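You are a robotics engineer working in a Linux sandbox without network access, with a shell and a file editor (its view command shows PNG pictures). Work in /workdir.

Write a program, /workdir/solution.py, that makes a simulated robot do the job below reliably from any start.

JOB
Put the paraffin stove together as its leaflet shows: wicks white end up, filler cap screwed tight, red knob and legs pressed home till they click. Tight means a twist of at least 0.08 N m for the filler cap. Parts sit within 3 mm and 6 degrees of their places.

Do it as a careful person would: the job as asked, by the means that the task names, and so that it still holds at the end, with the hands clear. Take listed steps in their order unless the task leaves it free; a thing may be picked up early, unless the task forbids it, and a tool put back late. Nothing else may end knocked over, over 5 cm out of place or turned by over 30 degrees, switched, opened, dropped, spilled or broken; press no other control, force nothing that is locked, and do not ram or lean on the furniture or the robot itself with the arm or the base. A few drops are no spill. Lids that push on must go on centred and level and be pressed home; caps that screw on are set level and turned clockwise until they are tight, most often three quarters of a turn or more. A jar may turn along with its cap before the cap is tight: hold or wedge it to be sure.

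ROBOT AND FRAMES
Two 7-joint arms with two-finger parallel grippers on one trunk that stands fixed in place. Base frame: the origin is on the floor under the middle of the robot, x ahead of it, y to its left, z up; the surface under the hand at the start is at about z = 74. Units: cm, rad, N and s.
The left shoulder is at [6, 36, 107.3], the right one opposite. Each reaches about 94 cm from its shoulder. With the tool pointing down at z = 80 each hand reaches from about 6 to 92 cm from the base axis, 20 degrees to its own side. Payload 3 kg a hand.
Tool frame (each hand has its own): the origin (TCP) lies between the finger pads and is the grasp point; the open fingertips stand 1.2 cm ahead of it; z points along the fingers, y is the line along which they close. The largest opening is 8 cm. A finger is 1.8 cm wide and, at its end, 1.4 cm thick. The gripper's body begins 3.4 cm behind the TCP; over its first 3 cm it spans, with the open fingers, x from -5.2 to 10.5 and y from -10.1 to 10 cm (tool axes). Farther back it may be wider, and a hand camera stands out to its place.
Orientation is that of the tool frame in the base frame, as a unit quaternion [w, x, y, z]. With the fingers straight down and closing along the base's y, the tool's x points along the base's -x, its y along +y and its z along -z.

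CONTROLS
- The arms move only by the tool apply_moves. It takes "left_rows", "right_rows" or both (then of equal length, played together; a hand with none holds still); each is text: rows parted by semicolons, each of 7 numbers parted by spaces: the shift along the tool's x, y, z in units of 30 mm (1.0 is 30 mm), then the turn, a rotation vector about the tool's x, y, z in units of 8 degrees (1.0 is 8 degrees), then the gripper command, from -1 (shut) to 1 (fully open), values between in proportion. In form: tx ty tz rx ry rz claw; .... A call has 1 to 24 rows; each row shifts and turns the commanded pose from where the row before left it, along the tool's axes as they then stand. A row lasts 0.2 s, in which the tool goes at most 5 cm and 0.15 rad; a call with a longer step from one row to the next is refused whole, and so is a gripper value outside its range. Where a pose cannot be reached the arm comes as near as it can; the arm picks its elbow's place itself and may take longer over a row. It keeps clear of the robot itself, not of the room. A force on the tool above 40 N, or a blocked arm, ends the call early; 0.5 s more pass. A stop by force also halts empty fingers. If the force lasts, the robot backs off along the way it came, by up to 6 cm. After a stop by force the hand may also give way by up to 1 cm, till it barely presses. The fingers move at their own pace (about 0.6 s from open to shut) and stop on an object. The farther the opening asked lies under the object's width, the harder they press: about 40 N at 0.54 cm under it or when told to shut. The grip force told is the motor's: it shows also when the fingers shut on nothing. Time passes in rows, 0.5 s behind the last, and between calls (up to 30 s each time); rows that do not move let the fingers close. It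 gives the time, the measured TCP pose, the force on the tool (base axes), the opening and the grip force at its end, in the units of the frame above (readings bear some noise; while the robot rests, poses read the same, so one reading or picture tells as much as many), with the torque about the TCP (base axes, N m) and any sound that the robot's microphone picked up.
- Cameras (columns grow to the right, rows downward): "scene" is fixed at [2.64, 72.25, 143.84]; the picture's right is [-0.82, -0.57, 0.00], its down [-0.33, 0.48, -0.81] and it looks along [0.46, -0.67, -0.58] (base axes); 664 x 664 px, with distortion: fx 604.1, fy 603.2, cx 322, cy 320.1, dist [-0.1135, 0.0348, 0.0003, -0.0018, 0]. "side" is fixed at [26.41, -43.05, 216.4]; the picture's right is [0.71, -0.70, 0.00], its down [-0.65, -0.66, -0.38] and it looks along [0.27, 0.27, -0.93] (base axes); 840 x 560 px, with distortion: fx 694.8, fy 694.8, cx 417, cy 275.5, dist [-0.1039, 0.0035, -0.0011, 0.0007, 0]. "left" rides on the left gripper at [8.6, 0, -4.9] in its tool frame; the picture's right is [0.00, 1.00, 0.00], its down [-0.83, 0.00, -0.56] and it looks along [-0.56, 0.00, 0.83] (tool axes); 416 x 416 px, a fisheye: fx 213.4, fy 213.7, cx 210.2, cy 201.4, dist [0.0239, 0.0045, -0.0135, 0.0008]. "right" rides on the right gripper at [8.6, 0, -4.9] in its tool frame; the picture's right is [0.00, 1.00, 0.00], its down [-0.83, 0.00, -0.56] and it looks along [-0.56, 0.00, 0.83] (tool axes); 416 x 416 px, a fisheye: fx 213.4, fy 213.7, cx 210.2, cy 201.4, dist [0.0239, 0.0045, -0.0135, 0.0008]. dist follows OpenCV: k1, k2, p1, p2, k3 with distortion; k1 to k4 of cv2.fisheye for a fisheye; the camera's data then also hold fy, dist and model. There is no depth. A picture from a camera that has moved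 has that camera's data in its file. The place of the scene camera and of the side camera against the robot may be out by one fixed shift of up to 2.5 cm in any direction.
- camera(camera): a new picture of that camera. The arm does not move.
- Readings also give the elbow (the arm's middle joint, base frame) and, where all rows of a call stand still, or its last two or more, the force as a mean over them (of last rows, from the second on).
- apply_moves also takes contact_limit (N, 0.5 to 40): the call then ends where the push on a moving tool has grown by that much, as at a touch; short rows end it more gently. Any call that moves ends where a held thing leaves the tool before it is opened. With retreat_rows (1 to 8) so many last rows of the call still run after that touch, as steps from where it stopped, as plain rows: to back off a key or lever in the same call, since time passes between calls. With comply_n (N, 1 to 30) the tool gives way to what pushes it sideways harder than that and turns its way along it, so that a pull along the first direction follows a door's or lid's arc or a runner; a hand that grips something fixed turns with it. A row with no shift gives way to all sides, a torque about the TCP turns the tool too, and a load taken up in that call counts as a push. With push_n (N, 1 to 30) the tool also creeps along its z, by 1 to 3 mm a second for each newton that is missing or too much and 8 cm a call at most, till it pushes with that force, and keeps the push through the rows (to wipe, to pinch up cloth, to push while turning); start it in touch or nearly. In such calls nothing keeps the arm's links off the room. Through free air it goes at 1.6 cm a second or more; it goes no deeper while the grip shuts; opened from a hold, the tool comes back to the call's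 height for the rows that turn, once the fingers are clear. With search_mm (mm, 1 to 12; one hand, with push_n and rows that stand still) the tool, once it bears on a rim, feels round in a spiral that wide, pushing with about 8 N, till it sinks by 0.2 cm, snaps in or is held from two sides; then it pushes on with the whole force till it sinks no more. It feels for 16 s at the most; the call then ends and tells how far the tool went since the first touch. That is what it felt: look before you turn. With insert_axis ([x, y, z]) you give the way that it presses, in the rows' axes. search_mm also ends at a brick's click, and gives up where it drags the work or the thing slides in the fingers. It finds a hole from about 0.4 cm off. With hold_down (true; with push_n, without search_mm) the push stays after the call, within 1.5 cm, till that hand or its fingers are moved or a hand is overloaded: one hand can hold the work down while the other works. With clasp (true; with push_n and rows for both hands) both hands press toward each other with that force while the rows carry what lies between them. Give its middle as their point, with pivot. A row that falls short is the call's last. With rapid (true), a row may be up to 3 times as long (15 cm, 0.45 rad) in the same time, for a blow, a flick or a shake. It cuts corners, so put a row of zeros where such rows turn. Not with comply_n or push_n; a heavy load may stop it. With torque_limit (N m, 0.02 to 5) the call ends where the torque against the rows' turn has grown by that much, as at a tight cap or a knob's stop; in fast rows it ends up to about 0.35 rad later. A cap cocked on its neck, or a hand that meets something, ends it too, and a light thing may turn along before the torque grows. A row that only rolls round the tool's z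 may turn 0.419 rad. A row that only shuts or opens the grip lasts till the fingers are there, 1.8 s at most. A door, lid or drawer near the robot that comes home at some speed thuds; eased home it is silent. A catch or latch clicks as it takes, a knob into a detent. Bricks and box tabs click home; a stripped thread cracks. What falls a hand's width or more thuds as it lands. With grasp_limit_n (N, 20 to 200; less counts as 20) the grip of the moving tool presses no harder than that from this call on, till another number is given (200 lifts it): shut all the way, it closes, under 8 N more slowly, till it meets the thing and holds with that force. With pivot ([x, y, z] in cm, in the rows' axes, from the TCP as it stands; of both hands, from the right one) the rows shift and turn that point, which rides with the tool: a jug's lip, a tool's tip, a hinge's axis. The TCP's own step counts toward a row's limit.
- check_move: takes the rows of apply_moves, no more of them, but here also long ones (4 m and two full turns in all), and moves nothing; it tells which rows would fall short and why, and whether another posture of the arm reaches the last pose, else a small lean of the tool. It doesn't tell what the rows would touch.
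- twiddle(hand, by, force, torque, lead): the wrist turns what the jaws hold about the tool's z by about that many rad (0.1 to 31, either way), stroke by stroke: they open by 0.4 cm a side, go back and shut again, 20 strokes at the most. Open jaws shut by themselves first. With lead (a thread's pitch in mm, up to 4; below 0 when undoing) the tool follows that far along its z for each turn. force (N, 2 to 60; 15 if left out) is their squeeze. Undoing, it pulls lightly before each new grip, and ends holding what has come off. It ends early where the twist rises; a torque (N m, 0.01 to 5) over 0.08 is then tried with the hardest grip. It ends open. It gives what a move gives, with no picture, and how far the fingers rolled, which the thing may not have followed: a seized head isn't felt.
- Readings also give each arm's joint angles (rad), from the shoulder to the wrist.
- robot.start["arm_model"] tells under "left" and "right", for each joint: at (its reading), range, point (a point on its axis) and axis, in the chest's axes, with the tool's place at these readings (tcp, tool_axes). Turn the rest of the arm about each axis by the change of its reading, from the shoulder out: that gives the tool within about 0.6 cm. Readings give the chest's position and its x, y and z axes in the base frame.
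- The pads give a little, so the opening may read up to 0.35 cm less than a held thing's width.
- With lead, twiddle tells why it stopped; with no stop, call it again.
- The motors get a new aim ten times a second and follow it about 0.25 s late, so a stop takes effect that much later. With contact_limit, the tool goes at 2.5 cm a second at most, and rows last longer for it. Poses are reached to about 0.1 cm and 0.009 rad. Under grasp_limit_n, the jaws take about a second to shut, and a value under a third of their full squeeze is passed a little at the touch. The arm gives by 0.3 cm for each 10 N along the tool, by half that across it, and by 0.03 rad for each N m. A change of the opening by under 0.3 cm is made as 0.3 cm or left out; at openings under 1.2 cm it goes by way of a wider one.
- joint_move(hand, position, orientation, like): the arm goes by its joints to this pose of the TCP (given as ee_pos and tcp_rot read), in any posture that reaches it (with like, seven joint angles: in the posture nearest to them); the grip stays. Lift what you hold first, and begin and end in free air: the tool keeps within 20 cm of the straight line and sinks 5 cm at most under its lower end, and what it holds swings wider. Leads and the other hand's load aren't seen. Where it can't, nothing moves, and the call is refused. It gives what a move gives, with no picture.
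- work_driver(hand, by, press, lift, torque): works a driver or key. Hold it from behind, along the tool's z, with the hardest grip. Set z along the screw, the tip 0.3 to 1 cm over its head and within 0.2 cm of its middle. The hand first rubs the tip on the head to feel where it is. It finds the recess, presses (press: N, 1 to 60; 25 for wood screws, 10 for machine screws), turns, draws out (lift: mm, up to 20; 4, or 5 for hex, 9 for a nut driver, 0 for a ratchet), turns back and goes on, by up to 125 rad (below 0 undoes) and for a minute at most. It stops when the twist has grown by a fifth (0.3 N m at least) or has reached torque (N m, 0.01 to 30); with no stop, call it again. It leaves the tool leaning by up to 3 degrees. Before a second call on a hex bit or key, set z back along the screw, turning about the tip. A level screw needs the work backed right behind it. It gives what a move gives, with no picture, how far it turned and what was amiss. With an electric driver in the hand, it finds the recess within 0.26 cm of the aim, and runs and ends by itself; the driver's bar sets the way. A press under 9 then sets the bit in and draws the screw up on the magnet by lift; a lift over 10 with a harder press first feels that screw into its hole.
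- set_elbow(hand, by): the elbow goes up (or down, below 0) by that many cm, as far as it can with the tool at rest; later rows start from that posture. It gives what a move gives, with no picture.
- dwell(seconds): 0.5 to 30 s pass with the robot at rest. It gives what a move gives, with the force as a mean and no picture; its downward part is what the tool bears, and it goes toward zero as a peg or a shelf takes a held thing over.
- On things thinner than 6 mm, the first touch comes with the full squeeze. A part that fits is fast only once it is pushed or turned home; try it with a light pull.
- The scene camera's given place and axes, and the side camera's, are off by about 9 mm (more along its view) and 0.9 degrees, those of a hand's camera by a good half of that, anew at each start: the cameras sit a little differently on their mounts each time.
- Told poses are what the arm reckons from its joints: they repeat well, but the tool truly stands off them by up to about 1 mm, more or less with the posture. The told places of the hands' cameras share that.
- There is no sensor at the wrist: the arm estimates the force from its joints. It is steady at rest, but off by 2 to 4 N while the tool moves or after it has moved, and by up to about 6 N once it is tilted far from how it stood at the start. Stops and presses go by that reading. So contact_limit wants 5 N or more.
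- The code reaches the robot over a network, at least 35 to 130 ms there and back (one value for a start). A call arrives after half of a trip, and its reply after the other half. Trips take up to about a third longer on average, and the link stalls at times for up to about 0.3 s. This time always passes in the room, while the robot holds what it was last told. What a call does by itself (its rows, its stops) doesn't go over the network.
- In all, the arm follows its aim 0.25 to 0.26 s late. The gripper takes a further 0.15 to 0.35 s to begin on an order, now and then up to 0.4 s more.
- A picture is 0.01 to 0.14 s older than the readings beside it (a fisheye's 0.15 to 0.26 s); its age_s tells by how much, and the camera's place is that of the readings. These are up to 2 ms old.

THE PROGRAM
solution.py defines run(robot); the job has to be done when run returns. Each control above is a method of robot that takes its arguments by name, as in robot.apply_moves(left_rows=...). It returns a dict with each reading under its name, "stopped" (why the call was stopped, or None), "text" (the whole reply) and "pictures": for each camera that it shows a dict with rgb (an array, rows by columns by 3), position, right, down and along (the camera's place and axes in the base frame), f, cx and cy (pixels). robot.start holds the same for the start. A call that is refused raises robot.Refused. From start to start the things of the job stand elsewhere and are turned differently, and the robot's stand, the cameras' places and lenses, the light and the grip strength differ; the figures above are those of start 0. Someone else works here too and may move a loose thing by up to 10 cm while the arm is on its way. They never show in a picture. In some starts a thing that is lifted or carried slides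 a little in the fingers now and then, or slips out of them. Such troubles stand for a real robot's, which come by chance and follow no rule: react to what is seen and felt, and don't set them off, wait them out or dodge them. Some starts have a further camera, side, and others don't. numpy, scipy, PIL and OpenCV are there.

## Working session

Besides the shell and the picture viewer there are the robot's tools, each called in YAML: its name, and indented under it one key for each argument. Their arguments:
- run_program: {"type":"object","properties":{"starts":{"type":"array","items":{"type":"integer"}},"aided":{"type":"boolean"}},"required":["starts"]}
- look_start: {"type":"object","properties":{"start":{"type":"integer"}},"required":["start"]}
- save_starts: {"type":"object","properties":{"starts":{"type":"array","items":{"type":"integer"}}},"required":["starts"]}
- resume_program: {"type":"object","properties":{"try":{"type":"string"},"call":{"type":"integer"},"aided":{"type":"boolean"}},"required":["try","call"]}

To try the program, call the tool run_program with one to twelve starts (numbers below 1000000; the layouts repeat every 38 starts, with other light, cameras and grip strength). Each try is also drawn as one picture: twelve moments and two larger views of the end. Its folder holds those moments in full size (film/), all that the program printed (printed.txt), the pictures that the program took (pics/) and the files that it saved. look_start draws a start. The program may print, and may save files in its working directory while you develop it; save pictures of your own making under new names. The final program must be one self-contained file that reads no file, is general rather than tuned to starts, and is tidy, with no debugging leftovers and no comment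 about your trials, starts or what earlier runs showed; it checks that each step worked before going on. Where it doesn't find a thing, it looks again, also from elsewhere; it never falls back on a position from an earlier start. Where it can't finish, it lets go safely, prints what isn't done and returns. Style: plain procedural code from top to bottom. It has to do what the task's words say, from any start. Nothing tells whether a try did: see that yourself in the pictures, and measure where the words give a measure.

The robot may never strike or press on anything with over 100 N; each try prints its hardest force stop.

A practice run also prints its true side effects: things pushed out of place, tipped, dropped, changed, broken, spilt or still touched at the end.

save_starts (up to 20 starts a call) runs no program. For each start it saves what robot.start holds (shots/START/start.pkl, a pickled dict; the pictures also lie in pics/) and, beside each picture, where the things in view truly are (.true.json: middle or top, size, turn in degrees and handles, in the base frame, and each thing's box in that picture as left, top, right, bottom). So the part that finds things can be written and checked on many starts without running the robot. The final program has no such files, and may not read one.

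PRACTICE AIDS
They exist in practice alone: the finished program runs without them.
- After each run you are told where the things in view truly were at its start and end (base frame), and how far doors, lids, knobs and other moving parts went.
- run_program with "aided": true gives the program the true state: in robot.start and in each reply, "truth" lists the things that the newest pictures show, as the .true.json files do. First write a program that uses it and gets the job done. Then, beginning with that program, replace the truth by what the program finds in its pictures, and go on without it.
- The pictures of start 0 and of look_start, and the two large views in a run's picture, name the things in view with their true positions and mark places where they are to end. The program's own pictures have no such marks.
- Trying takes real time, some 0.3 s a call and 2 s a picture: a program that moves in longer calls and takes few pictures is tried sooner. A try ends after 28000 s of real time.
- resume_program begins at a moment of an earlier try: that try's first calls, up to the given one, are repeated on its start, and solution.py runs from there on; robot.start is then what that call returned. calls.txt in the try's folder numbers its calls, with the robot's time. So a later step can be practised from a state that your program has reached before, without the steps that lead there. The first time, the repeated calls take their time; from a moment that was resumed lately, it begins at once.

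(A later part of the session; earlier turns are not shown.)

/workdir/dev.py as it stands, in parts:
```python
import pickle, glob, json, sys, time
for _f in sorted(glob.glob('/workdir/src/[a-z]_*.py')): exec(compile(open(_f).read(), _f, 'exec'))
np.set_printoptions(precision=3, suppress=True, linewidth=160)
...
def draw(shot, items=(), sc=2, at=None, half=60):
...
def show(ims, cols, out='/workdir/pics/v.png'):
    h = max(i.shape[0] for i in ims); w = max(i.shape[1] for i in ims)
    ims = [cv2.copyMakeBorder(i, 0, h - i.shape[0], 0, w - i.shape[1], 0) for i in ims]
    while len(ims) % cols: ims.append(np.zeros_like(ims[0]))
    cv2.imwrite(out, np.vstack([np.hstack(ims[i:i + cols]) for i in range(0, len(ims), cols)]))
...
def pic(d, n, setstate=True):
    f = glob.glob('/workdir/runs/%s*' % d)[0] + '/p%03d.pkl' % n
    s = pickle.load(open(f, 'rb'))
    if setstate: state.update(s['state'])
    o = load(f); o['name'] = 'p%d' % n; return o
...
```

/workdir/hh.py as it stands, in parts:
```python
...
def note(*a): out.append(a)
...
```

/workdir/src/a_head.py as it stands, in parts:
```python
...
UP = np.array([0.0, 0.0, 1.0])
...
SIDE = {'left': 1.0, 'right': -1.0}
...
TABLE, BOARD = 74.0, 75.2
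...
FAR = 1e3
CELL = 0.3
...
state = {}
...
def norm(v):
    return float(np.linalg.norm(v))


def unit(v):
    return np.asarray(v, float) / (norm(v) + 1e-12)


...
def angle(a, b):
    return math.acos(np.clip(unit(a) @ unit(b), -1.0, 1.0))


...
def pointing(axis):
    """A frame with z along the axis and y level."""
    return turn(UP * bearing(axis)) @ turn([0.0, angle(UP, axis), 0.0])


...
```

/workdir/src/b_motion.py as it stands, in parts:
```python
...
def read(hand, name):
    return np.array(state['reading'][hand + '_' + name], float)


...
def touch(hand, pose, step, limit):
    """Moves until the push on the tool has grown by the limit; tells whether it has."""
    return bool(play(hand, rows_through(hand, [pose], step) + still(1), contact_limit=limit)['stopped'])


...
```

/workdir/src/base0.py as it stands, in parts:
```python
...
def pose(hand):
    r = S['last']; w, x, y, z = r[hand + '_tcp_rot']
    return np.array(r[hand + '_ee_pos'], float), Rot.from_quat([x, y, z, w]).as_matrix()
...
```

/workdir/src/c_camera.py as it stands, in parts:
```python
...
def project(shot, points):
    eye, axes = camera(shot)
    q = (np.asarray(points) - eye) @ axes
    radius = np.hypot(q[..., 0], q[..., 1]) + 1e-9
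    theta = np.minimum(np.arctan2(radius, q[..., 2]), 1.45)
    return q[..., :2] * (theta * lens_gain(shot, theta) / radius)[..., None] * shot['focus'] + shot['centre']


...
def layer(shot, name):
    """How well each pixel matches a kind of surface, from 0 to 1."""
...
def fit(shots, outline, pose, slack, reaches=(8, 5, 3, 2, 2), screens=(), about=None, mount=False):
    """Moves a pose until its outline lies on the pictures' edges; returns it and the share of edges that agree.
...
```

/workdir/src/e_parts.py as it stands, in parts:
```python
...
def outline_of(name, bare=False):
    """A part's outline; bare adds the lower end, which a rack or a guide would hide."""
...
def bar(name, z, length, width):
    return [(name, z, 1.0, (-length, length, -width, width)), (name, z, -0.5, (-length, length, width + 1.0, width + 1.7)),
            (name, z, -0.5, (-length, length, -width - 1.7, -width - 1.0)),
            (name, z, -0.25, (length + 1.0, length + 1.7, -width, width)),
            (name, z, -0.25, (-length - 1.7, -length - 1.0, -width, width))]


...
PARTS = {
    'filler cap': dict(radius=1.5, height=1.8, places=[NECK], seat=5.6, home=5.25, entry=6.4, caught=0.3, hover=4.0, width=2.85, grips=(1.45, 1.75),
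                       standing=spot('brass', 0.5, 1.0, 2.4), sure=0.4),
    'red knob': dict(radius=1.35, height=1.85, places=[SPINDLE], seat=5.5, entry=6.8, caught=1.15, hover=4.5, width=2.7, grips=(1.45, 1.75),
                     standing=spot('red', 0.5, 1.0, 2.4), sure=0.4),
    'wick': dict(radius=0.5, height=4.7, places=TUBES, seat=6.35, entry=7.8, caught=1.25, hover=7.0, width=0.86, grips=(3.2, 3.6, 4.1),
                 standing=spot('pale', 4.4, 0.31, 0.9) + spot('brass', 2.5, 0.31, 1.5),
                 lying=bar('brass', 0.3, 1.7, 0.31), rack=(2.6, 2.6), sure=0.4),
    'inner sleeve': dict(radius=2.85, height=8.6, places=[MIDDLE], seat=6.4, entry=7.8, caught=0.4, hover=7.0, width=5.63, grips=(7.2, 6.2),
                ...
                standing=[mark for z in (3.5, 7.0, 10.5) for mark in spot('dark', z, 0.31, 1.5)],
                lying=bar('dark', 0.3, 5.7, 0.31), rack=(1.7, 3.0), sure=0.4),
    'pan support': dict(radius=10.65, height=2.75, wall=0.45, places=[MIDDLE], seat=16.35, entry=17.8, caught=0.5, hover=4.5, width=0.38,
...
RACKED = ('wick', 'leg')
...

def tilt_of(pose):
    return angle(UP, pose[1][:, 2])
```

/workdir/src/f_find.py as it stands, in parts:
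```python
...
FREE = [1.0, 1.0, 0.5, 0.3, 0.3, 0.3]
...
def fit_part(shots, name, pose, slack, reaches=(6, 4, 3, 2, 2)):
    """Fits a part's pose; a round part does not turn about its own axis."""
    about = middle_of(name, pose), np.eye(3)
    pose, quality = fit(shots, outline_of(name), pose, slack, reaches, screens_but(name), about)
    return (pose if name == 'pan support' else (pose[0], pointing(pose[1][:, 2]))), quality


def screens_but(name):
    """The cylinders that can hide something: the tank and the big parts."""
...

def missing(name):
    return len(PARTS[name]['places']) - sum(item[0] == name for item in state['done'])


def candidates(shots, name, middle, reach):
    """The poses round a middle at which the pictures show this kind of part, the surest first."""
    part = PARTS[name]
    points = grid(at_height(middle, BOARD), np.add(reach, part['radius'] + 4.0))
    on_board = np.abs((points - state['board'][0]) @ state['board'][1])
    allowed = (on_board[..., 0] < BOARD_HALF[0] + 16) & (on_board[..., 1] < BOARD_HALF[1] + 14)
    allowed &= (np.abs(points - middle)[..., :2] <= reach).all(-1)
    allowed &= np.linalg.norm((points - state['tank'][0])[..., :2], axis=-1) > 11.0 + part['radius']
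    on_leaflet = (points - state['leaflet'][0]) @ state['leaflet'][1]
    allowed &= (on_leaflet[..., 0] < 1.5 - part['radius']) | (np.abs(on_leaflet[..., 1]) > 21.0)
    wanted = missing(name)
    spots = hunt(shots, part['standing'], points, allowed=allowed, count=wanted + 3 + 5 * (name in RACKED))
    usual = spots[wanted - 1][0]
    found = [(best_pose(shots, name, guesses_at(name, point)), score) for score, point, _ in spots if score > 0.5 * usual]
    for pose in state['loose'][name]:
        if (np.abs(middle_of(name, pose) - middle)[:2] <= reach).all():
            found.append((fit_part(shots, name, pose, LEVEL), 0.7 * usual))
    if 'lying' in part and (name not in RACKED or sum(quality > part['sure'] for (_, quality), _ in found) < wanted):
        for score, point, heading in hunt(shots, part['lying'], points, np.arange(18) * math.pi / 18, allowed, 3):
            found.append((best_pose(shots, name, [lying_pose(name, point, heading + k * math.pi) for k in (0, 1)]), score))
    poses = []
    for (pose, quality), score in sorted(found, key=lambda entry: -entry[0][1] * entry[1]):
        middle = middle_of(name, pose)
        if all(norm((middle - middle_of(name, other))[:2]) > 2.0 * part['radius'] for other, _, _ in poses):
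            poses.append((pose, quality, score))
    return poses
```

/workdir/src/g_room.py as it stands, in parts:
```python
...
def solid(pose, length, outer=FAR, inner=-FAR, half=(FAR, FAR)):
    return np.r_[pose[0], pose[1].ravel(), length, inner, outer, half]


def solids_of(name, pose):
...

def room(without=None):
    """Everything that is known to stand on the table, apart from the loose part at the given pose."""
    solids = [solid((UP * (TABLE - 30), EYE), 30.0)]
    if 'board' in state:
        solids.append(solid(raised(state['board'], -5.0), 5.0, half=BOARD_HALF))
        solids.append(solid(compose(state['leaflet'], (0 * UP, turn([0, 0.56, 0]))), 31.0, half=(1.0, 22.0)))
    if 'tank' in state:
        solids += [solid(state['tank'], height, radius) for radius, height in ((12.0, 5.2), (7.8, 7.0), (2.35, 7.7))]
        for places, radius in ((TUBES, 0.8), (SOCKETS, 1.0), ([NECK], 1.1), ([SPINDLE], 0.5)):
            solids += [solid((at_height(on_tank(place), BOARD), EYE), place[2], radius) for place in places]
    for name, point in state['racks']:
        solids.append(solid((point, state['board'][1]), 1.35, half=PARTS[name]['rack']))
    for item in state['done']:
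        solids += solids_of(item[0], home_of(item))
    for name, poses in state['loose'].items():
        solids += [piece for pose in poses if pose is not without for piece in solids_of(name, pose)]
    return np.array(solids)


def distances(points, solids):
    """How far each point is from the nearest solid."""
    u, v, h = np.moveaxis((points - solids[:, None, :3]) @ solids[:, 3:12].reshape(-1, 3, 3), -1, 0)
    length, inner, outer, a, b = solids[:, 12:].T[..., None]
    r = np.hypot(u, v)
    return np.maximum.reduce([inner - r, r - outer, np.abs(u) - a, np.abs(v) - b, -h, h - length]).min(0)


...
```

View /workdir/runs/026_start7/film.png

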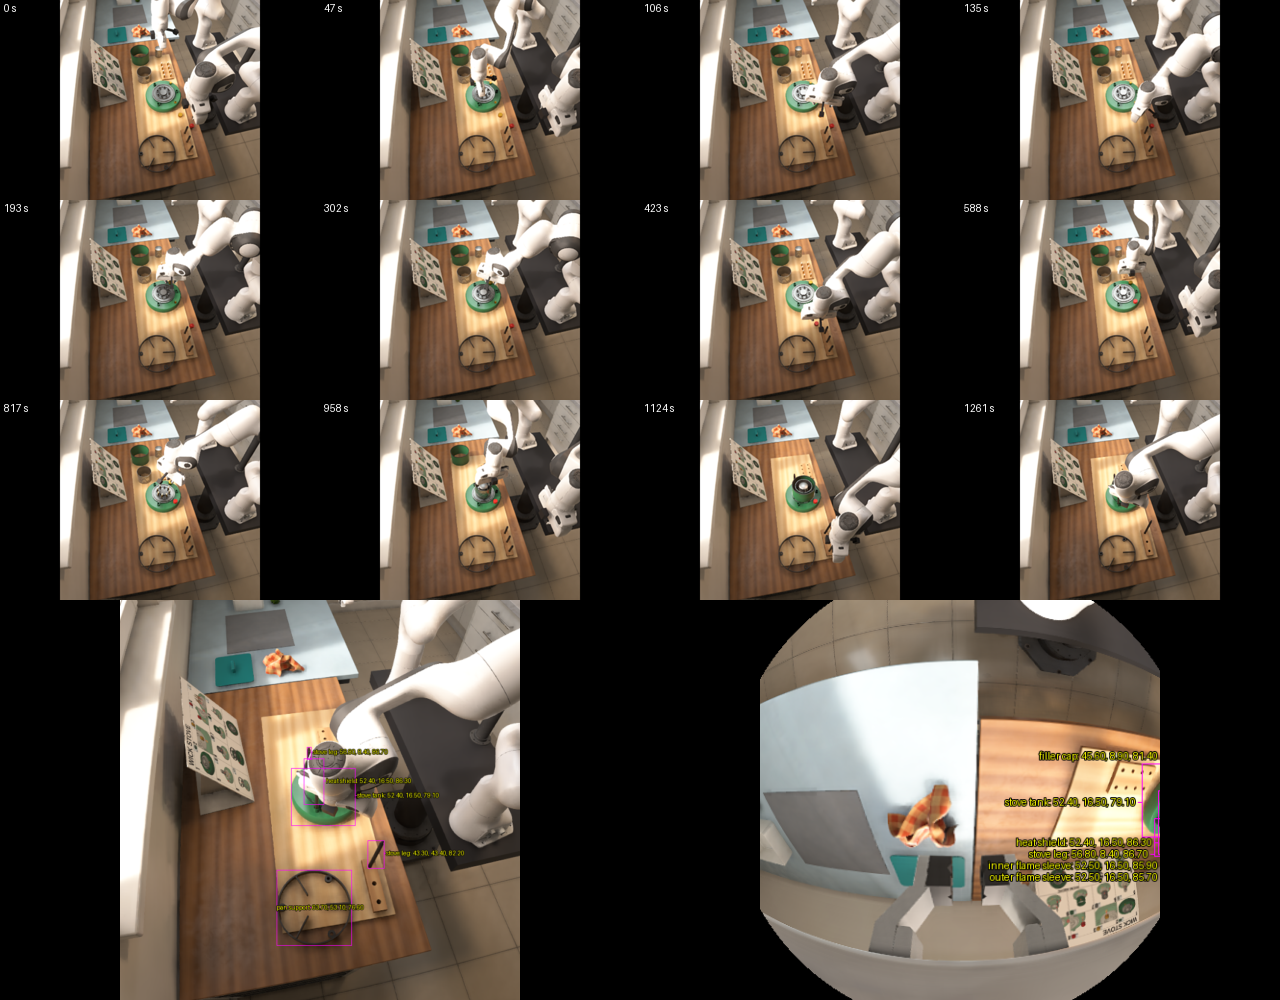

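```bash
cd /workdir && awk '$1>=1030' runs/026_start7/log.txt | cut -c1-230 | head -40; echo; awk '$1>=325 && $1<=470' runs/026_start6/log.txt | cut -c1-230; echo; awk '$1>=595 && $1<=690' runs/026_start8/log.txt | cut -c1-230
```

```text
1031 p117 PLAN ('leg', 0) left cost 0.50 src [44.77 44.79 75.2 ] tilt 0.00 grip [ 0.   0.  10.3] lean 0.00 yaws -0.98 -1.25 stretch 31.0 49.2
1036 p118 pick leg [44.8  44.75 75.2 ] shift [ 0.03 -0.05 -0.  ] 0.88
1044 p118 grip 1.14
1047 p118 TROUBLE (('leg', 0),) stopped in row 4 (left hand): the held thing left the tool; the commanded pose is now the measured one 
1064 p121 stock leg [42.07, 43.27, 75.2] t0.00 q0.16 s1.27; [53.26, 59.15, 75.2] t0.00 q0.16 s0.61;
1064 p121 PLAN ('leg', 0) left cost 0.50 src [44.95 50.26 75.2 ] tilt 0.00 grip [ 0.   0.  10.3] lean 0.00 yaws -0.98 -1.25 stretch 32.7 49.2
1071 p122 pick leg [44.97 50.26 75.2 ] shift [ 0.02  0.   -0.  ] 0.86
1078 p122 grip 1.14
1094 p124 held [0.02 0.   0.01] [-0. -0. -0.] 0.77
1094 p124 tank [52.56 16.48 75.19] shift [ 0.15  0.01 -0.01] -0.0077 0.84
1098 p124   spy over [([56.9, 8.3, 89.2], 0)] thought [56.87  8.41 89.2 ] [([52.4, 16.5, 79.1], -92.0)]
1102 p124 touch [ 0.03 -0.02  0.13]
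1104 p124 press 16 [56.99  8.22 90.75] []
1106 p124 press 22 [56.91  8.29 90.66] ['snap']
1117 p126 tank [52.5  16.53 75.19] shift [-0.06  0.05  0.  ] -0.0065 0.54
1117 p126 home [-0.03 -0.01 -0.01] 0.006 0.69
1117 p126   spy end [([56.8, 8.4, 86.7], 0)] thought  [([52.4, 16.5, 79.1], -92.0)]
1117 p126 checkpoint 14
1117 p126 PLAN ('leg', 1) left cost 0.58 src [45.16 55.78 75.2 ] tilt 0.00 grip [ 0.   0.  10.3] lean 0.00 yaws -0.25 -1.96 stretch 35.1 44.1
1124 p127 pick leg [44.84 55.83 75.2 ] shift [-0.32  0.05 -0.  ] 0.78
1132 p127 grip 1.11
1144 p129 held [0.01 0.   0.01] [-0. -0. -0.] 0.69
1144 p129 tank [52.46 16.57 75.24] shift [-0.04  0.05  0.04] 0.0101 0.85
1149 p129   spy over [([56.8, 8.4, 86.7], 0)] thought [57.33 24.45 89.28] [([52.4, 16.5, 79.1], -92.0)]
1152 p129 touch [0.06 0.03 0.09]
1154 p129 press 16 [57.41 24.38 90.8 ] []
1156 p129 press 22 [57.38 24.4  90.7 ] ['snap']
1166 p131 tank [52.38 16.54 75.22] shift [-0.08 -0.04 -0.01] -0.0001 0.73
1166 p131 home [-0.07 -0.03 -0.04] 0.022 0.59
1166 p131   spy end [([56.8, 8.4, 86.7], 0)] thought  [([52.4, 16.5, 79.1], -92.0)]
1166 p131 checkpoint 15
1212 p141 stock leg [65.34, 72.52, 74.0] t0.00 q0.22 s1.25; [53.16, 72.78, 74.0] t0.00 q0.19 s1.09;
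1212 p141 stock pan support [63.64, 53.02, 75.2] t0.00 q0.74 s0.49;
1261 p151 stock leg [58.02, 44.01, 75.2] t0.00 q0.17 s1.16; [80.41, -17.2, 74.0] t0.00 q0.13 s1.43;
1261 p151 stock pan support [63.66, 53.02, 75.19] t0.00 q0.79 s0.45;

 334 p36 stock red knob [40.5, 37.31, 75.21] t0.00 q0.75 s1.00;
 339 p36 PLAN ('red knob', 0) right cost 7.88 src [40.5  37.31 75.21] tilt 0.00 grip [-0.38  0.    2.15] lean 0.50 yaws 0.30 -0.55 stretch 67.5 53.2
 352 p37 pick red knob [40.47 37.26 75.21] shift [-0.04 -0.05  0.  ] 0.64
 356 p37 TROUBLE (('red knob', 0),) stopped in row 4 (right hand): the force on the tool changed by as much as was asked; the commanded pose now lies on the row's line, as far along as the tool got 
 381 p40 stock red knob [40.5, 37.31, 75.2] t0.00 q0.74 s1.00;
 386 p40 PLAN ('red knob', 0) right cost 8.31 src [40.5  37.31 75.2 ] tilt 0.00 grip [-0.24  0.    1.89] lean 0.50 yaws 0.10 -0.55 stretch 69.0 53.2
 398 p41 pick red knob [40.48 37.28 75.2 ] shift [-0.01 -0.03  0.  ] 0.55
 403 p41 TROUBLE (('red knob', 0),) stopped in row 4 (right hand): the force on the tool changed by as much as was asked; the commanded pose now lies on the row's line, as far along as the tool got 
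 414 p41 NOTE untwist [-0.55 -0.8  -0.01  2.75 -0.01  1.19 -0.55] [ 32.04 -51.98 108.01] None
 454 p51 stock red knob [40.46, 37.28, 75.21] t0.00 q0.63 s0.92;
 454 p51 stock wick [47.0, -13.01, 75.2] t0.00 q0.71 s0.57; [78.55, -12.7, 74.0] t0.00 q0.26 s0.63;
 454 p51 stock inner sleeve [44.25, -40.99, 76.82] t1.57 q0.67 s0.59; [79.15, -47.19, 76.82] t1.57 q0.16 s0.53;
 454 p51 stock outer sleeve [70.69, -7.24, 75.2] t0.00 q0.87 s0.62;
 454 p51 stock heat shield [68.47, -32.43, 75.21] t0.00 q0.70 s0.54; [83.59, -34.57, 74.0] t0.00 q0.07 s0.34;
 454 p51 stock leg [44.04, 38.15, 75.2] t0.00 q0.85 s1.69; [72.09, -12.11, 74.0] t0.00 q0.14 s1.46;
 454 p51 stock pan support [63.06, 33.86, 75.23] t0.00 q0.78 s0.57;

 600 p65 PLAN ('wick', 4) right cost 0.94 src [ 50.14 -27.4   75.2 ] tilt 0.00 grip [0.  0.  3.2] lean 0.00 yaws 1.69 0.67 stretch 37.1 51.6
 606 p66 pick wick [ 50.18 -27.43  75.2 ] shift [ 0.05 -0.03 -0.  ] 0.7
 609 p66 TROUBLE (('wick', 4),) stopped in row 7 (right hand): the force on the tool changed by as much as was asked; the commanded pose now lies on the row's line, as far along as the tool got 
 625 p69 stock wick [45.05, -31.31, 75.2] t0.00 q0.55 s0.83; [39.79, -20.41, 74.0] t0.00 q0.07 s0.50;
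 634 p69 PLAN ('wick', 4) left cost 1.35 src [ 50.16 -27.45  75.2 ] tilt 0.00 grip [0.  0.  3.2] lean 0.15 yaws -1.53 -0.72 stretch 66.7 46.7
 642 p70 pick wick [ 50.14 -27.38  75.2 ] shift [-0.03  0.07 -0.  ] 0.83
 646 p70 TROUBLE (('wick', 4),) stopped in row 7 (left hand): the force on the tool changed by as much as was asked; the commanded pose now lies on the row's line, as far along as the tool got 
```

```bash
cd /workdir && awk '$1>=646 && $1<=740' runs/026_start8/log.txt | grep -E "PLAN|pick|grip|stock wick" | cut -c1-200; awk '$1>=455 && $1<=520' runs/026_start6/log.txt | grep -E "PLAN|pick|grip" | cut -c1-200; awk '$1>=604 && $1<=612 || $1>=640 && $1<=648' runs/026_start8/joints.txt | cut -d' ' -f1-3,11-13;  awk '$1>=350 && $1<=358 || $1>=397 && $1<=404' runs/026_start6/joints.txt | cut -d' ' -f1-13
cat > /tmp/a.py <<'EOF'
exec(open('/workdir/dev.py').read())
ims=[]
for r,n in (('026_start8',66),('026_start8',70),('026_start6',37),('026_start6',41),('026_start7',119),('026_start7',120)):
    s=pic(r,n); ims.append(draw(s,sc=1))
    if r=='026_start7': print([ (t['name'],t['centre'],t['tilt']) for t in s['truth'] if 'leg' in t['name']])
show(ims,3)
EOF
python3 /tmp/a.py
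```

```text
 694 p80 stock wick [50.11, -27.41, 75.2] t0.00 q0.64 s0.57; [72.55, 38.12, 75.2] t0.00 q0.12 s0.72;
 718 p83 stock wick [45.12, -27.27, 75.2] t0.00 q0.65 s0.65; [56.65, -30.04, 75.2] t0.00 q0.10 s0.44;
 718 p83 PLAN ('wick', 4) right cost 1.55 src [ 50.11 -27.44  75.2 ] tilt 0.00 grip [0.  0.  3.2] lean 0.00 yaws 0.11 0.67 stretch 37.1 51.6
 729 p84 pick wick [ 50.12 -27.39  75.2 ] shift [ 0.01  0.05 -0.  ] 0.6
 736 p84 grip 0.92
 486 p54 PLAN ('red knob', 0) right cost 9.14 src [40.51 37.31 75.2 ] tilt 0.00 grip [-0.12  0.    1.67] lean 0.50 yaws 0.07 -0.73 stretch 69.3 55.0
 498 p55 pick red knob [40.46 37.3  75.2 ] shift [-0.05 -0.01  0.  ] 0.62
 505 p55 grip 2.7
606 right apply_moves 50.120 -27.380 83.130
607 right apply_moves 50.170 -27.470 83.150
609 right apply_moves 50.330 -27.370 81.100
612 right apply_moves 50.270 -27.350 86.020
641 left apply_moves 50.230 -27.430 83.200
642 left apply_moves 50.230 -27.430 83.200
644 left apply_moves 50.130 -27.490 83.220
646 left apply_moves 50.240 -27.490 81.380
648 left apply_moves 50.210 -27.420 86.340
350 right apply_moves -1.381 -1.089 2.265 1.269 0.476 0.747 0.747 40.170 37.200 91.660
352 right apply_moves -1.445 -1.258 2.356 1.206 0.496 0.620 0.799 40.160 37.240 80.750
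353 right apply_moves -1.443 -1.258 2.356 1.210 0.497 0.616 0.798 40.090 37.170 80.540
355 right apply_moves -1.463 -1.306 2.367 1.168 0.503 0.616 0.808 40.220 37.160 78.370
356 right apply_moves -1.459 -1.311 2.361 1.169 0.508 0.607 0.813 40.170 37.190 78.210
358 right apply_moves -1.421 -1.222 2.325 1.229 0.504 0.651 0.782 40.140 37.200 83.180
397 right apply_moves -1.422 -1.136 2.262 1.140 0.400 0.897 1.000 40.540 37.220 91.580
398 right apply_moves -1.466 -1.321 2.304 1.070 0.459 0.787 1.045 40.550 37.300 80.690
400 right apply_moves -1.452 -1.316 2.306 1.100 0.463 0.761 1.038 40.240 37.220 80.490
402 right apply_moves -1.470 -1.368 2.309 1.051 0.468 0.763 1.061 40.230 37.190 78.110
403 right apply_moves -1.477 -1.388 2.300 1.023 0.464 0.778 1.075 40.270 37.370 77.810
[('stove leg', [45.0, 50.3, 81.5], 0), ('stove leg', [43.2, 44.1, 82.3], 18)]
[('stove leg', [45.0, 50.3, 81.5], 0), ('stove leg', [43.2, 44.1, 82.3], 18)]
```

View /workdir/pics/v.png

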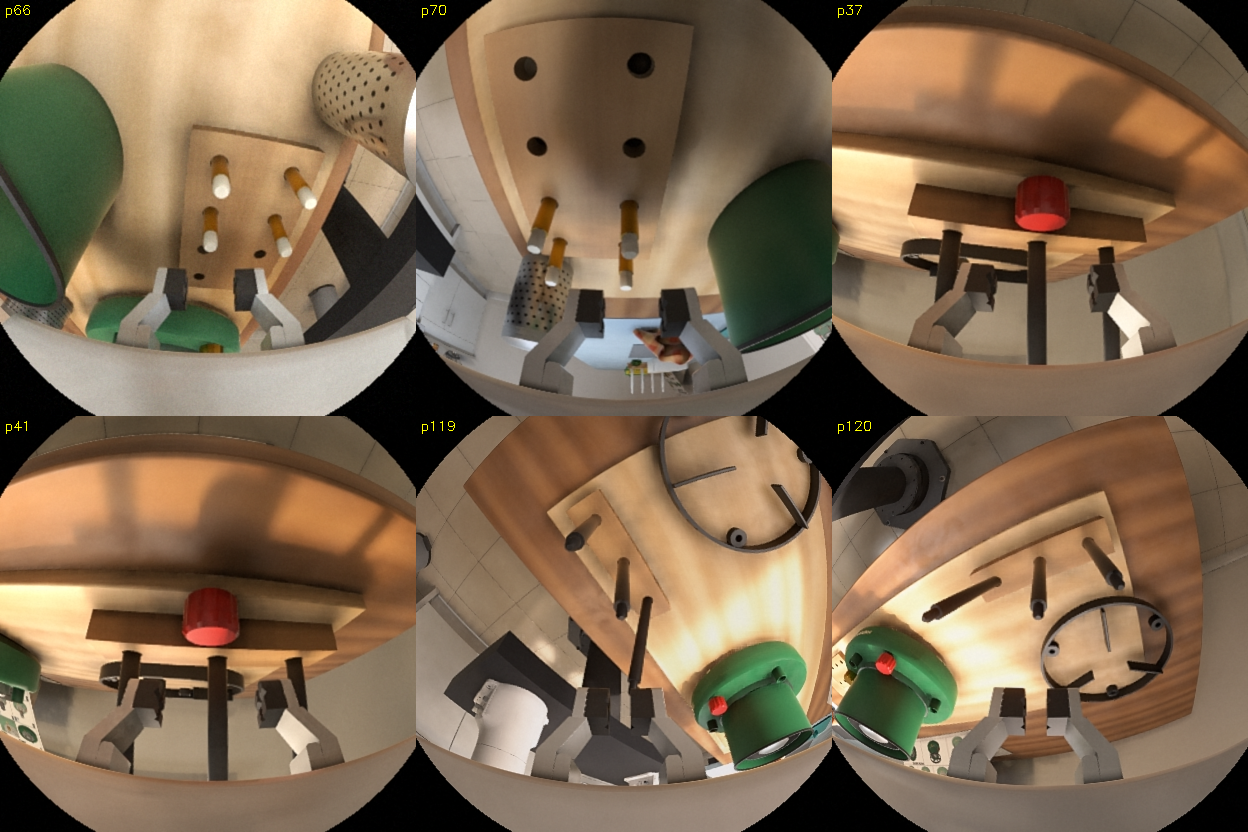

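```bash
cd /workdir && cat > /tmp/a.py <<'EOF'
exec(open('/workdir/dev.py').read())
for n in (60,66,70,84):
    s=pic('026_start8',n); print(n,[ (t['name'],t['centre'],t['tilt']) for t in s['truth'] if 'shield' in t['name'] or 'inner' in t['name']], [p[0] for p in state['loose']['heat shield']])
EOF
python3 /tmp/a.py; awk '$1>=325 && $1<=358 || $1>=484 && $1<=506' runs/026_start6/joints.txt | cut -d' ' -f1-2,4-13,18-21
```

```text
60 [('heat shield', [63.2, -37.0, 80.0], 0), ('inner flame sleeve', [42.1, -37.7, 79.5], 0)] [array([ 63.319, -37.   ,  75.203])]
66 [('heat shield', [64.2, -30.7, 79.9], 0), ('inner flame sleeve', [42.1, -37.7, 79.5], 0)] [array([ 63.319, -37.   ,  75.203])]
70 [('heat shield', [64.2, -30.7, 80.0], 0), ('inner flame sleeve', [42.1, -37.7, 79.5], 0)] [array([ 63.319, -37.   ,  75.203])]
84 [('heat shield', [64.3, -30.7, 80.0], 0), ('inner flame sleeve', [42.1, -37.7, 79.5], 0)] [array([ 64.422, -30.613,  75.209])]
326 left 0.539 -0.424 -0.654 2.897 -0.440 0.639 -2.169 39.500 36.650 91.580 2.510 43.910 138.800 
330 left 0.278 -0.318 -0.335 2.864 -0.185 0.585 -0.653 41.180 36.570 91.600 4.390 39.300 139.790 
334 left -0.023 -0.309 -0.044 2.871 -0.021 0.578 0.892 40.920 38.130 91.540 4.300 36.300 139.910 
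339 left -0.072 -0.878 -0.414 2.738 -0.339 1.257 -0.234 31.990 51.900 108.100 -13.680 37.910 133.290 
345 right -0.618 -0.808 0.063 2.749 0.045 1.199 -0.590 32.000 -51.900 108.180 -7.690 -25.590 135.100 
350 right -1.381 -1.089 2.265 1.269 0.476 0.747 0.747 40.170 37.200 91.660 6.410 -4.890 117.190 
352 right -1.445 -1.258 2.356 1.206 0.496 0.620 0.799 40.160 37.240 80.750 7.820 -3.700 111.510 
353 right -1.443 -1.258 2.356 1.210 0.497 0.616 0.798 40.090 37.170 80.540 7.710 -3.680 111.390 
355 right -1.463 -1.306 2.367 1.168 0.503 0.616 0.808 40.220 37.160 78.370 8.310 -3.510 109.910 
356 right -1.459 -1.311 2.361 1.169 0.508 0.607 0.813 40.170 37.190 78.210 8.210 -3.510 109.700 
358 right -1.421 -1.222 2.325 1.229 0.504 0.651 0.782 40.140 37.200 83.180 7.190 -3.790 112.810 
486 left 0.154 -0.974 -0.597 2.723 -0.503 1.333 -0.082 31.960 51.980 107.990 -15.310 44.010 130.720 
491 right -0.403 -0.813 -0.131 2.751 -0.101 1.204 -0.456 31.940 -51.870 108.080 -10.420 -30.200 134.880 
496 right -1.436 -1.129 2.295 1.134 0.344 0.899 1.056 40.380 37.180 91.190 8.000 -4.480 115.930 
498 right -1.494 -1.300 2.363 1.068 0.360 0.784 1.121 40.440 37.190 80.280 9.300 -3.590 110.110 
499 right -1.494 -1.300 2.363 1.061 0.358 0.791 1.121 40.390 37.330 80.510 9.300 -3.590 110.110 
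501 right -1.513 -1.353 2.372 1.021 0.374 0.778 1.141 40.360 37.270 77.890 9.900 -3.610 108.390 
503 right -1.517 -1.377 2.370 1.000 0.372 0.775 1.145 40.370 37.310 76.960 10.010 -3.610 107.590 
505 right -1.518 -1.381 2.368 0.997 0.372 0.775 1.141 40.400 37.310 76.870 10.090 -3.600 107.520 
```

```bash
cd /workdir
grep -h " screw " runs/02[0-6]*/log.txt | cut -c1-110 | awk '{$1="";$2="";print}' | sort | uniq -c | sort -k3 -n | head -40
cat > /tmp/a.py <<'EOF'
exec(open('/workdir/dev.py').read())
for d in sorted(glob.glob('/workdir/runs/02[46]_*')):
    run=d.split('/')[-1]; out=[]
    for first in (1,6):
        pic(run,first+5); st=dict(state)
        shots=[pic(run,n,False) for n in range(first,first+5)]
        state['balance']={h:np.ones(3,np.float32) for h in SIDE}
        shots=[pic(run,n,False) for n in range(first,first+5)]
        out.append([round(fit([s],tank_outline,state['tank'],[1e-3]*6,(2,))[1],2) for s in shots])
    print(run,out)
EOF
python3 /tmp/a.py
```

```text
      1   screw 12.2 the twist at the wrist rose to the torque asked for [-0.02 0.02 -0.37]
      1   screw 12.2 the twist at the wrist rose to the torque asked for [-0.07 0.03 -0.19]
      1   screw 12.2 the twist at the wrist rose to the torque asked for [54.47 -4.76 82.65]
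      1   screw 12.3 the twist at the wrist rose to the torque asked for [ 0.01 0.05 -0.37]
      1   screw 12.3 the twist at the wrist rose to the torque asked for [ 52.4 -11.36 82.58]
      1   screw 12.3 the twist at the wrist rose to the torque asked for [ 52.51 -11.51 82.55]
      1   screw 12.3 the twist at the wrist rose to the torque asked for [ 53.52 -10.5 82.54]
      1   screw 12.3 the twist at the wrist rose to the torque asked for [ 58.5 -18.13 82.76]
      1   screw 12.3 the twist at the wrist rose to the torque asked for [ 58.53 -17.99 82.6 ]
      1   screw 12.3 the twist at the wrist rose to the torque asked for [-0. -0. -0.29]
      1   screw 12.3 the twist at the wrist rose to the torque asked for [-0. -0.04 -0.3 ]
      1   screw 12.3 the twist at the wrist rose to the torque asked for [-0.01 0.02 -0.36]
      1   screw 12.3 the twist at the wrist rose to the torque asked for [-0.03 -0.01 -0.23]
      1   screw 12.3 the twist at the wrist rose to the torque asked for [-0.04 0.01 -0.33]
      1   screw 12.3 the twist at the wrist rose to the torque asked for [53.45 -5.87 82.63]
      1   screw 12.3 the twist at the wrist rose to the torque asked for [60.63 4.86 82.67]
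      1   screw 12.3 the twist at the wrist rose to the torque asked for [61.95 6.53 82.69]
      1   screw 12.3 the twist at the wrist rose to the torque asked for [76.44 0.41 82.64]
      1   screw 12.3 the twist at the wrist rose to the torque asked for [76.61 3.82 82.77]
      1   screw 12.3 the twist at the wrist rose to the torque asked for [78.84 -8.25 82.64]
      1   screw 12.4 the twist at the wrist rose to the torque asked for [-0.06 0.03 -0.23]
      1   screw 12.6 the twist at the wrist rose to the torque asked for [-0.01 -0.08 -0.22]
      1   screw 12.6 the twist at the wrist rose to the torque asked for [53.95 -1.61 82.62]
024_start0 [[0.85, 0.81, 0.84, 0.88, 0.83], [0.87, 0.85, 0.78, 0.79, 0.84]]
024_start14 [[0.83, 0.78, 0.8, 0.82, 0.77], [0.86, 0.8, 0.82, 0.82, 0.75]]
024_start18 [[0.92, 0.81, 0.87, 0.88, 0.84], [0.91, 0.84, 0.86, 0.84, 0.83]]
024_start23 [[0.9, 0.83, 0.84, 0.82, 0.85], [0.9, 0.81, 0.84, 0.83, 0.83]]
024_start5 [[0.89, 0.8, 0.77, 0.83, 0.82], [0.83, 0.81, 0.78, 0.78, 0.79]]
026_start0 [[0.87, 0.82, 0.84, 0.89, 0.83], [0.86, 0.83, 0.79, 0.81, 0.84]]
026_start10 [[0.86, 0.81, 0.84, 0.82, 0.87], [0.83, 0.79, 0.79, 0.76, 0.85]]
026_start3 [[0.9, 0.84, 0.84, 0.86, 0.78], [0.89, 0.83, 0.88, 0.86, 0.79]]
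026_start6 [[0.88, 0.78, 0.82, 0.81, 0.78], [0.9, 0.85, 0.88, 0.83, 0.8]]
026_start7 [[0.88, 0.87, 0.87, 0.86, 0.81], [0.86, 0.86, 0.86, 0.84, 0.78]]
026_start8 [[0.9, 0.83, 0.83, 0.83, 0.82], [0.9, 0.84, 0.84, 0.82, 0.78]]
```

```bash
cd /workdir && cp -r src /tmp/src_before5 && python3 - <<'EOF'
import re
def sub(f, old, new):
    p='/workdir/src/'+f+'.py'; s=open(p).read()
    assert s.count(old)==1, (f, s.count(old), old)
    open(p,'w').write(s.replace(old,new))

# --- parts
sub('e_parts', """                 lying=bar('brass', 0.3, 1.7, 0.31), rack=(2.6, 2.6), sure=0.4),""", """                 rod=('brass', 3.7), rack=(2.6, 2.6), sure=0.4),""")
sub('e_parts', """                lying=bar('dark', 0.3, 5.7, 0.31), rack=(1.7, 3.0), sure=0.4),""", """                rod=('dark', 12.0), rack=(1.7, 3.0), sure=0.4),""")
sub('e_parts', """def tilt_of(pose):
    return angle(UP, pose[1][:, 2])
""", """def tilt_of(pose):
    return angle(UP, pose[1][:, 2])


def flipped(name, pose):
    return pose[0] + pose[1][:, 2] * PARTS[name]['height'], pointing(-pose[1][:, 2])


def has_fallen(name, pose):
    return name in RACKED and tilt_of(pose) > 0.1
""")

# --- finding
sub('f_find', """    pose, quality = fit(shots, outline_of(name), pose, slack, reaches, screens_but(name), about)
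""", """    pose, quality = fit(shots, outline_of(name, has_fallen(name, pose)), pose, slack, reaches, screens_but(name), about)
""")
sub('f_find', """def missing(name):""", '''def cloud_of(shots, colour, points, top):
    """The points over the given ones at which the pictures agree on a kind of surface."""
    cloud = []
    for z in np.arange(TABLE + CELL, top, CELL):
        total, count = 0.0, 0.0
        for shot in shots:
            pixels = project(shot, points + UP * z).astype(np.float32)
            seen = cv2.remap(shot['clear'], pixels, None, cv2.INTER_LINEAR)
            total, count = total + seen * cv2.remap(layer(shot, colour), pixels, None, cv2.INTER_LINEAR), count + seen
        cloud.append(points[total > 0.7 * np.maximum(count, 2.5)] + UP * z)
    return np.vstack(cloud)


def best_rod(cloud, radius, length):
    """The points that make up the rod with the most points in it and the fewest close round it."""
    pairs = cloud[np.random.default_rng(0).integers(len(cloud), size=(2, 40000))]
    spans = np.linalg.norm(pairs[0] - pairs[1], axis=1)
    best, most = np.zeros(len(cloud), bool), 0.0
    for start, end in zip(*pairs[:, (spans > 0.55 * length) & (spans < length)][:, :1500]):
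        ways = cloud - (start + end) / 2
        along = ways @ unit(end - start)
        across = np.sqrt(np.abs((ways * ways).sum(1) - along ** 2)) + FAR * (np.abs(along) > 0.65 * length)
        score = np.sum(across < radius + 0.15) - 0.5 * np.sum(np.abs(across - radius - 1.0) < 0.4)
        if score > most:
            best, most = across < radius + 0.15, score
    return best


def fallen_rods(shots, name, points, standing):
    """The poses and qualities of wicks or legs that lean or lie in any way."""
    part = PARTS[name]
    colour, length = part['rod']
    solids = np.array([*room(*state['loose'][name])] + [solid(pose, part['height'], 0.9) for pose in standing])
    cloud = cloud_of(shots, colour, points, BOARD + 2.0 + length)
    cloud = cloud[::1 + len(cloud) // 30000]
    cloud = cloud[distances(cloud, solids) > 0.15]
    found = []
    while len(found) < 4 and len(cloud) > 20:
        inside = best_rod(cloud, part['radius'], length)
        if inside.sum() < 5 * length:
            break
        middle = cloud[inside].mean(0)
        axis = np.linalg.svd(cloud[inside] - middle, full_matrices=False)[2][0]
        middle = middle + axis * np.percentile((cloud[inside] - middle) @ axis, [3, 97]).mean()
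        guesses = [(middle - way * (length / 2 + slide), pointing(way)) for way in (axis, -axis) for slide in (0.0, -0.5, 0.5)]
        fits = [fit_part(shots, name, guess, FREE, (8, 6, 4, 3, 2, 2)) for guess in guesses]
        note('rod', name, inside.sum(), middle, axis, [round(q, 2) for _, q in fits])
        found.append(max(fits, key=lambda result: result[1]))
        cloud = cloud[distances(cloud, np.array([solid((middle - axis * length / 2, pointing(axis)), length, 0.0)])) > 1.0]
    return found


def missing(name):''')
sub('f_find', """    if 'lying' in part and (name not in RACKED or sum(quality > part['sure'] for (_, quality), _ in found) < wanted):
""", """    standing = [pose for (pose, quality), _ in found if quality > part['sure'] and tilt_of(pose) < 0.1]
    if name in RACKED and len({tuple(np.round(pose[0] / 2)) for pose in standing}) < wanted:
        found += [(result, usual) for result in fallen_rods(shots, name, points, standing)]
    if 'lying' in part:
""")
sub('g_room', """def room(without=None):
    \"\"\"Everything that is known to stand on the table, apart from the loose part at the given pose.\"\"\"""", """def room(*without):
    \"\"\"Everything that is known to stand on the table, apart from the loose parts at the given poses.\"\"\"""")
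sub('g_room', """        solids += [piece for pose in poses if pose is not without for piece in solids_of(name, pose)]""",
 """        solids += [piece for pose in poses if all(pose is not other for other in without) for piece in solids_of(name, pose)]""")
EOF
sed -n '/^def candidates/,$p' src/f_find.py
```

```text
def candidates(shots, name, middle, reach):
    """The poses round a middle at which the pictures show this kind of part, the surest first."""
    part = PARTS[name]
    points = grid(at_height(middle, BOARD), np.add(reach, part['radius'] + 4.0))
    on_board = np.abs((points - state['board'][0]) @ state['board'][1])
    allowed = (on_board[..., 0] < BOARD_HALF[0] + 16) & (on_board[..., 1] < BOARD_HALF[1] + 14)
    allowed &= (np.abs(points - middle)[..., :2] <= reach).all(-1)
    allowed &= np.linalg.norm((points - state['tank'][0])[..., :2], axis=-1) > 11.0 + part['radius']
    on_leaflet = (points - state['leaflet'][0]) @ state['leaflet'][1]
    allowed &= (on_leaflet[..., 0] < 1.5 - part['radius']) | (np.abs(on_leaflet[..., 1]) > 21.0)
    wanted = missing(name)
    spots = hunt(shots, part['standing'], points, allowed=allowed, count=wanted + 3 + 5 * (name in RACKED))
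    usual = spots[wanted - 1][0]
    found = [(best_pose(shots, name, guesses_at(name, point)), score) for score, point, _ in spots if score > 0.5 * usual]
    for pose in state['loose'][name]:
        if (np.abs(middle_of(name, pose) - middle)[:2] <= reach).all():
            found.append((fit_part(shots, name, pose, LEVEL), 0.7 * usual))
    standing = [pose for (pose, quality), _ in found if quality > part['sure'] and tilt_of(pose) < 0.1]
    if name in RACKED and len({tuple(np.round(pose[0] / 2)) for pose in standing}) < wanted:
        found += [(result, usual) for result in fallen_rods(shots, name, points, standing)]
    if 'lying' in part:
        for score, point, heading in hunt(shots, part['lying'], points, np.arange(18) * math.pi / 18, allowed, 3):
            found.append((best_pose(shots, name, [lying_pose(name, point, heading + k * math.pi) for k in (0, 1)]), score))
    poses = []
    for (pose, quality), score in sorted(found, key=lambda entry: -entry[0][1] * entry[1]):
        middle = middle_of(name, pose)
        if all(norm((middle - middle_of(name, other))[:2]) > 2.0 * part['radius'] for other, _, _ in poses):
            poses.append((pose, quality, score))
    return poses
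```

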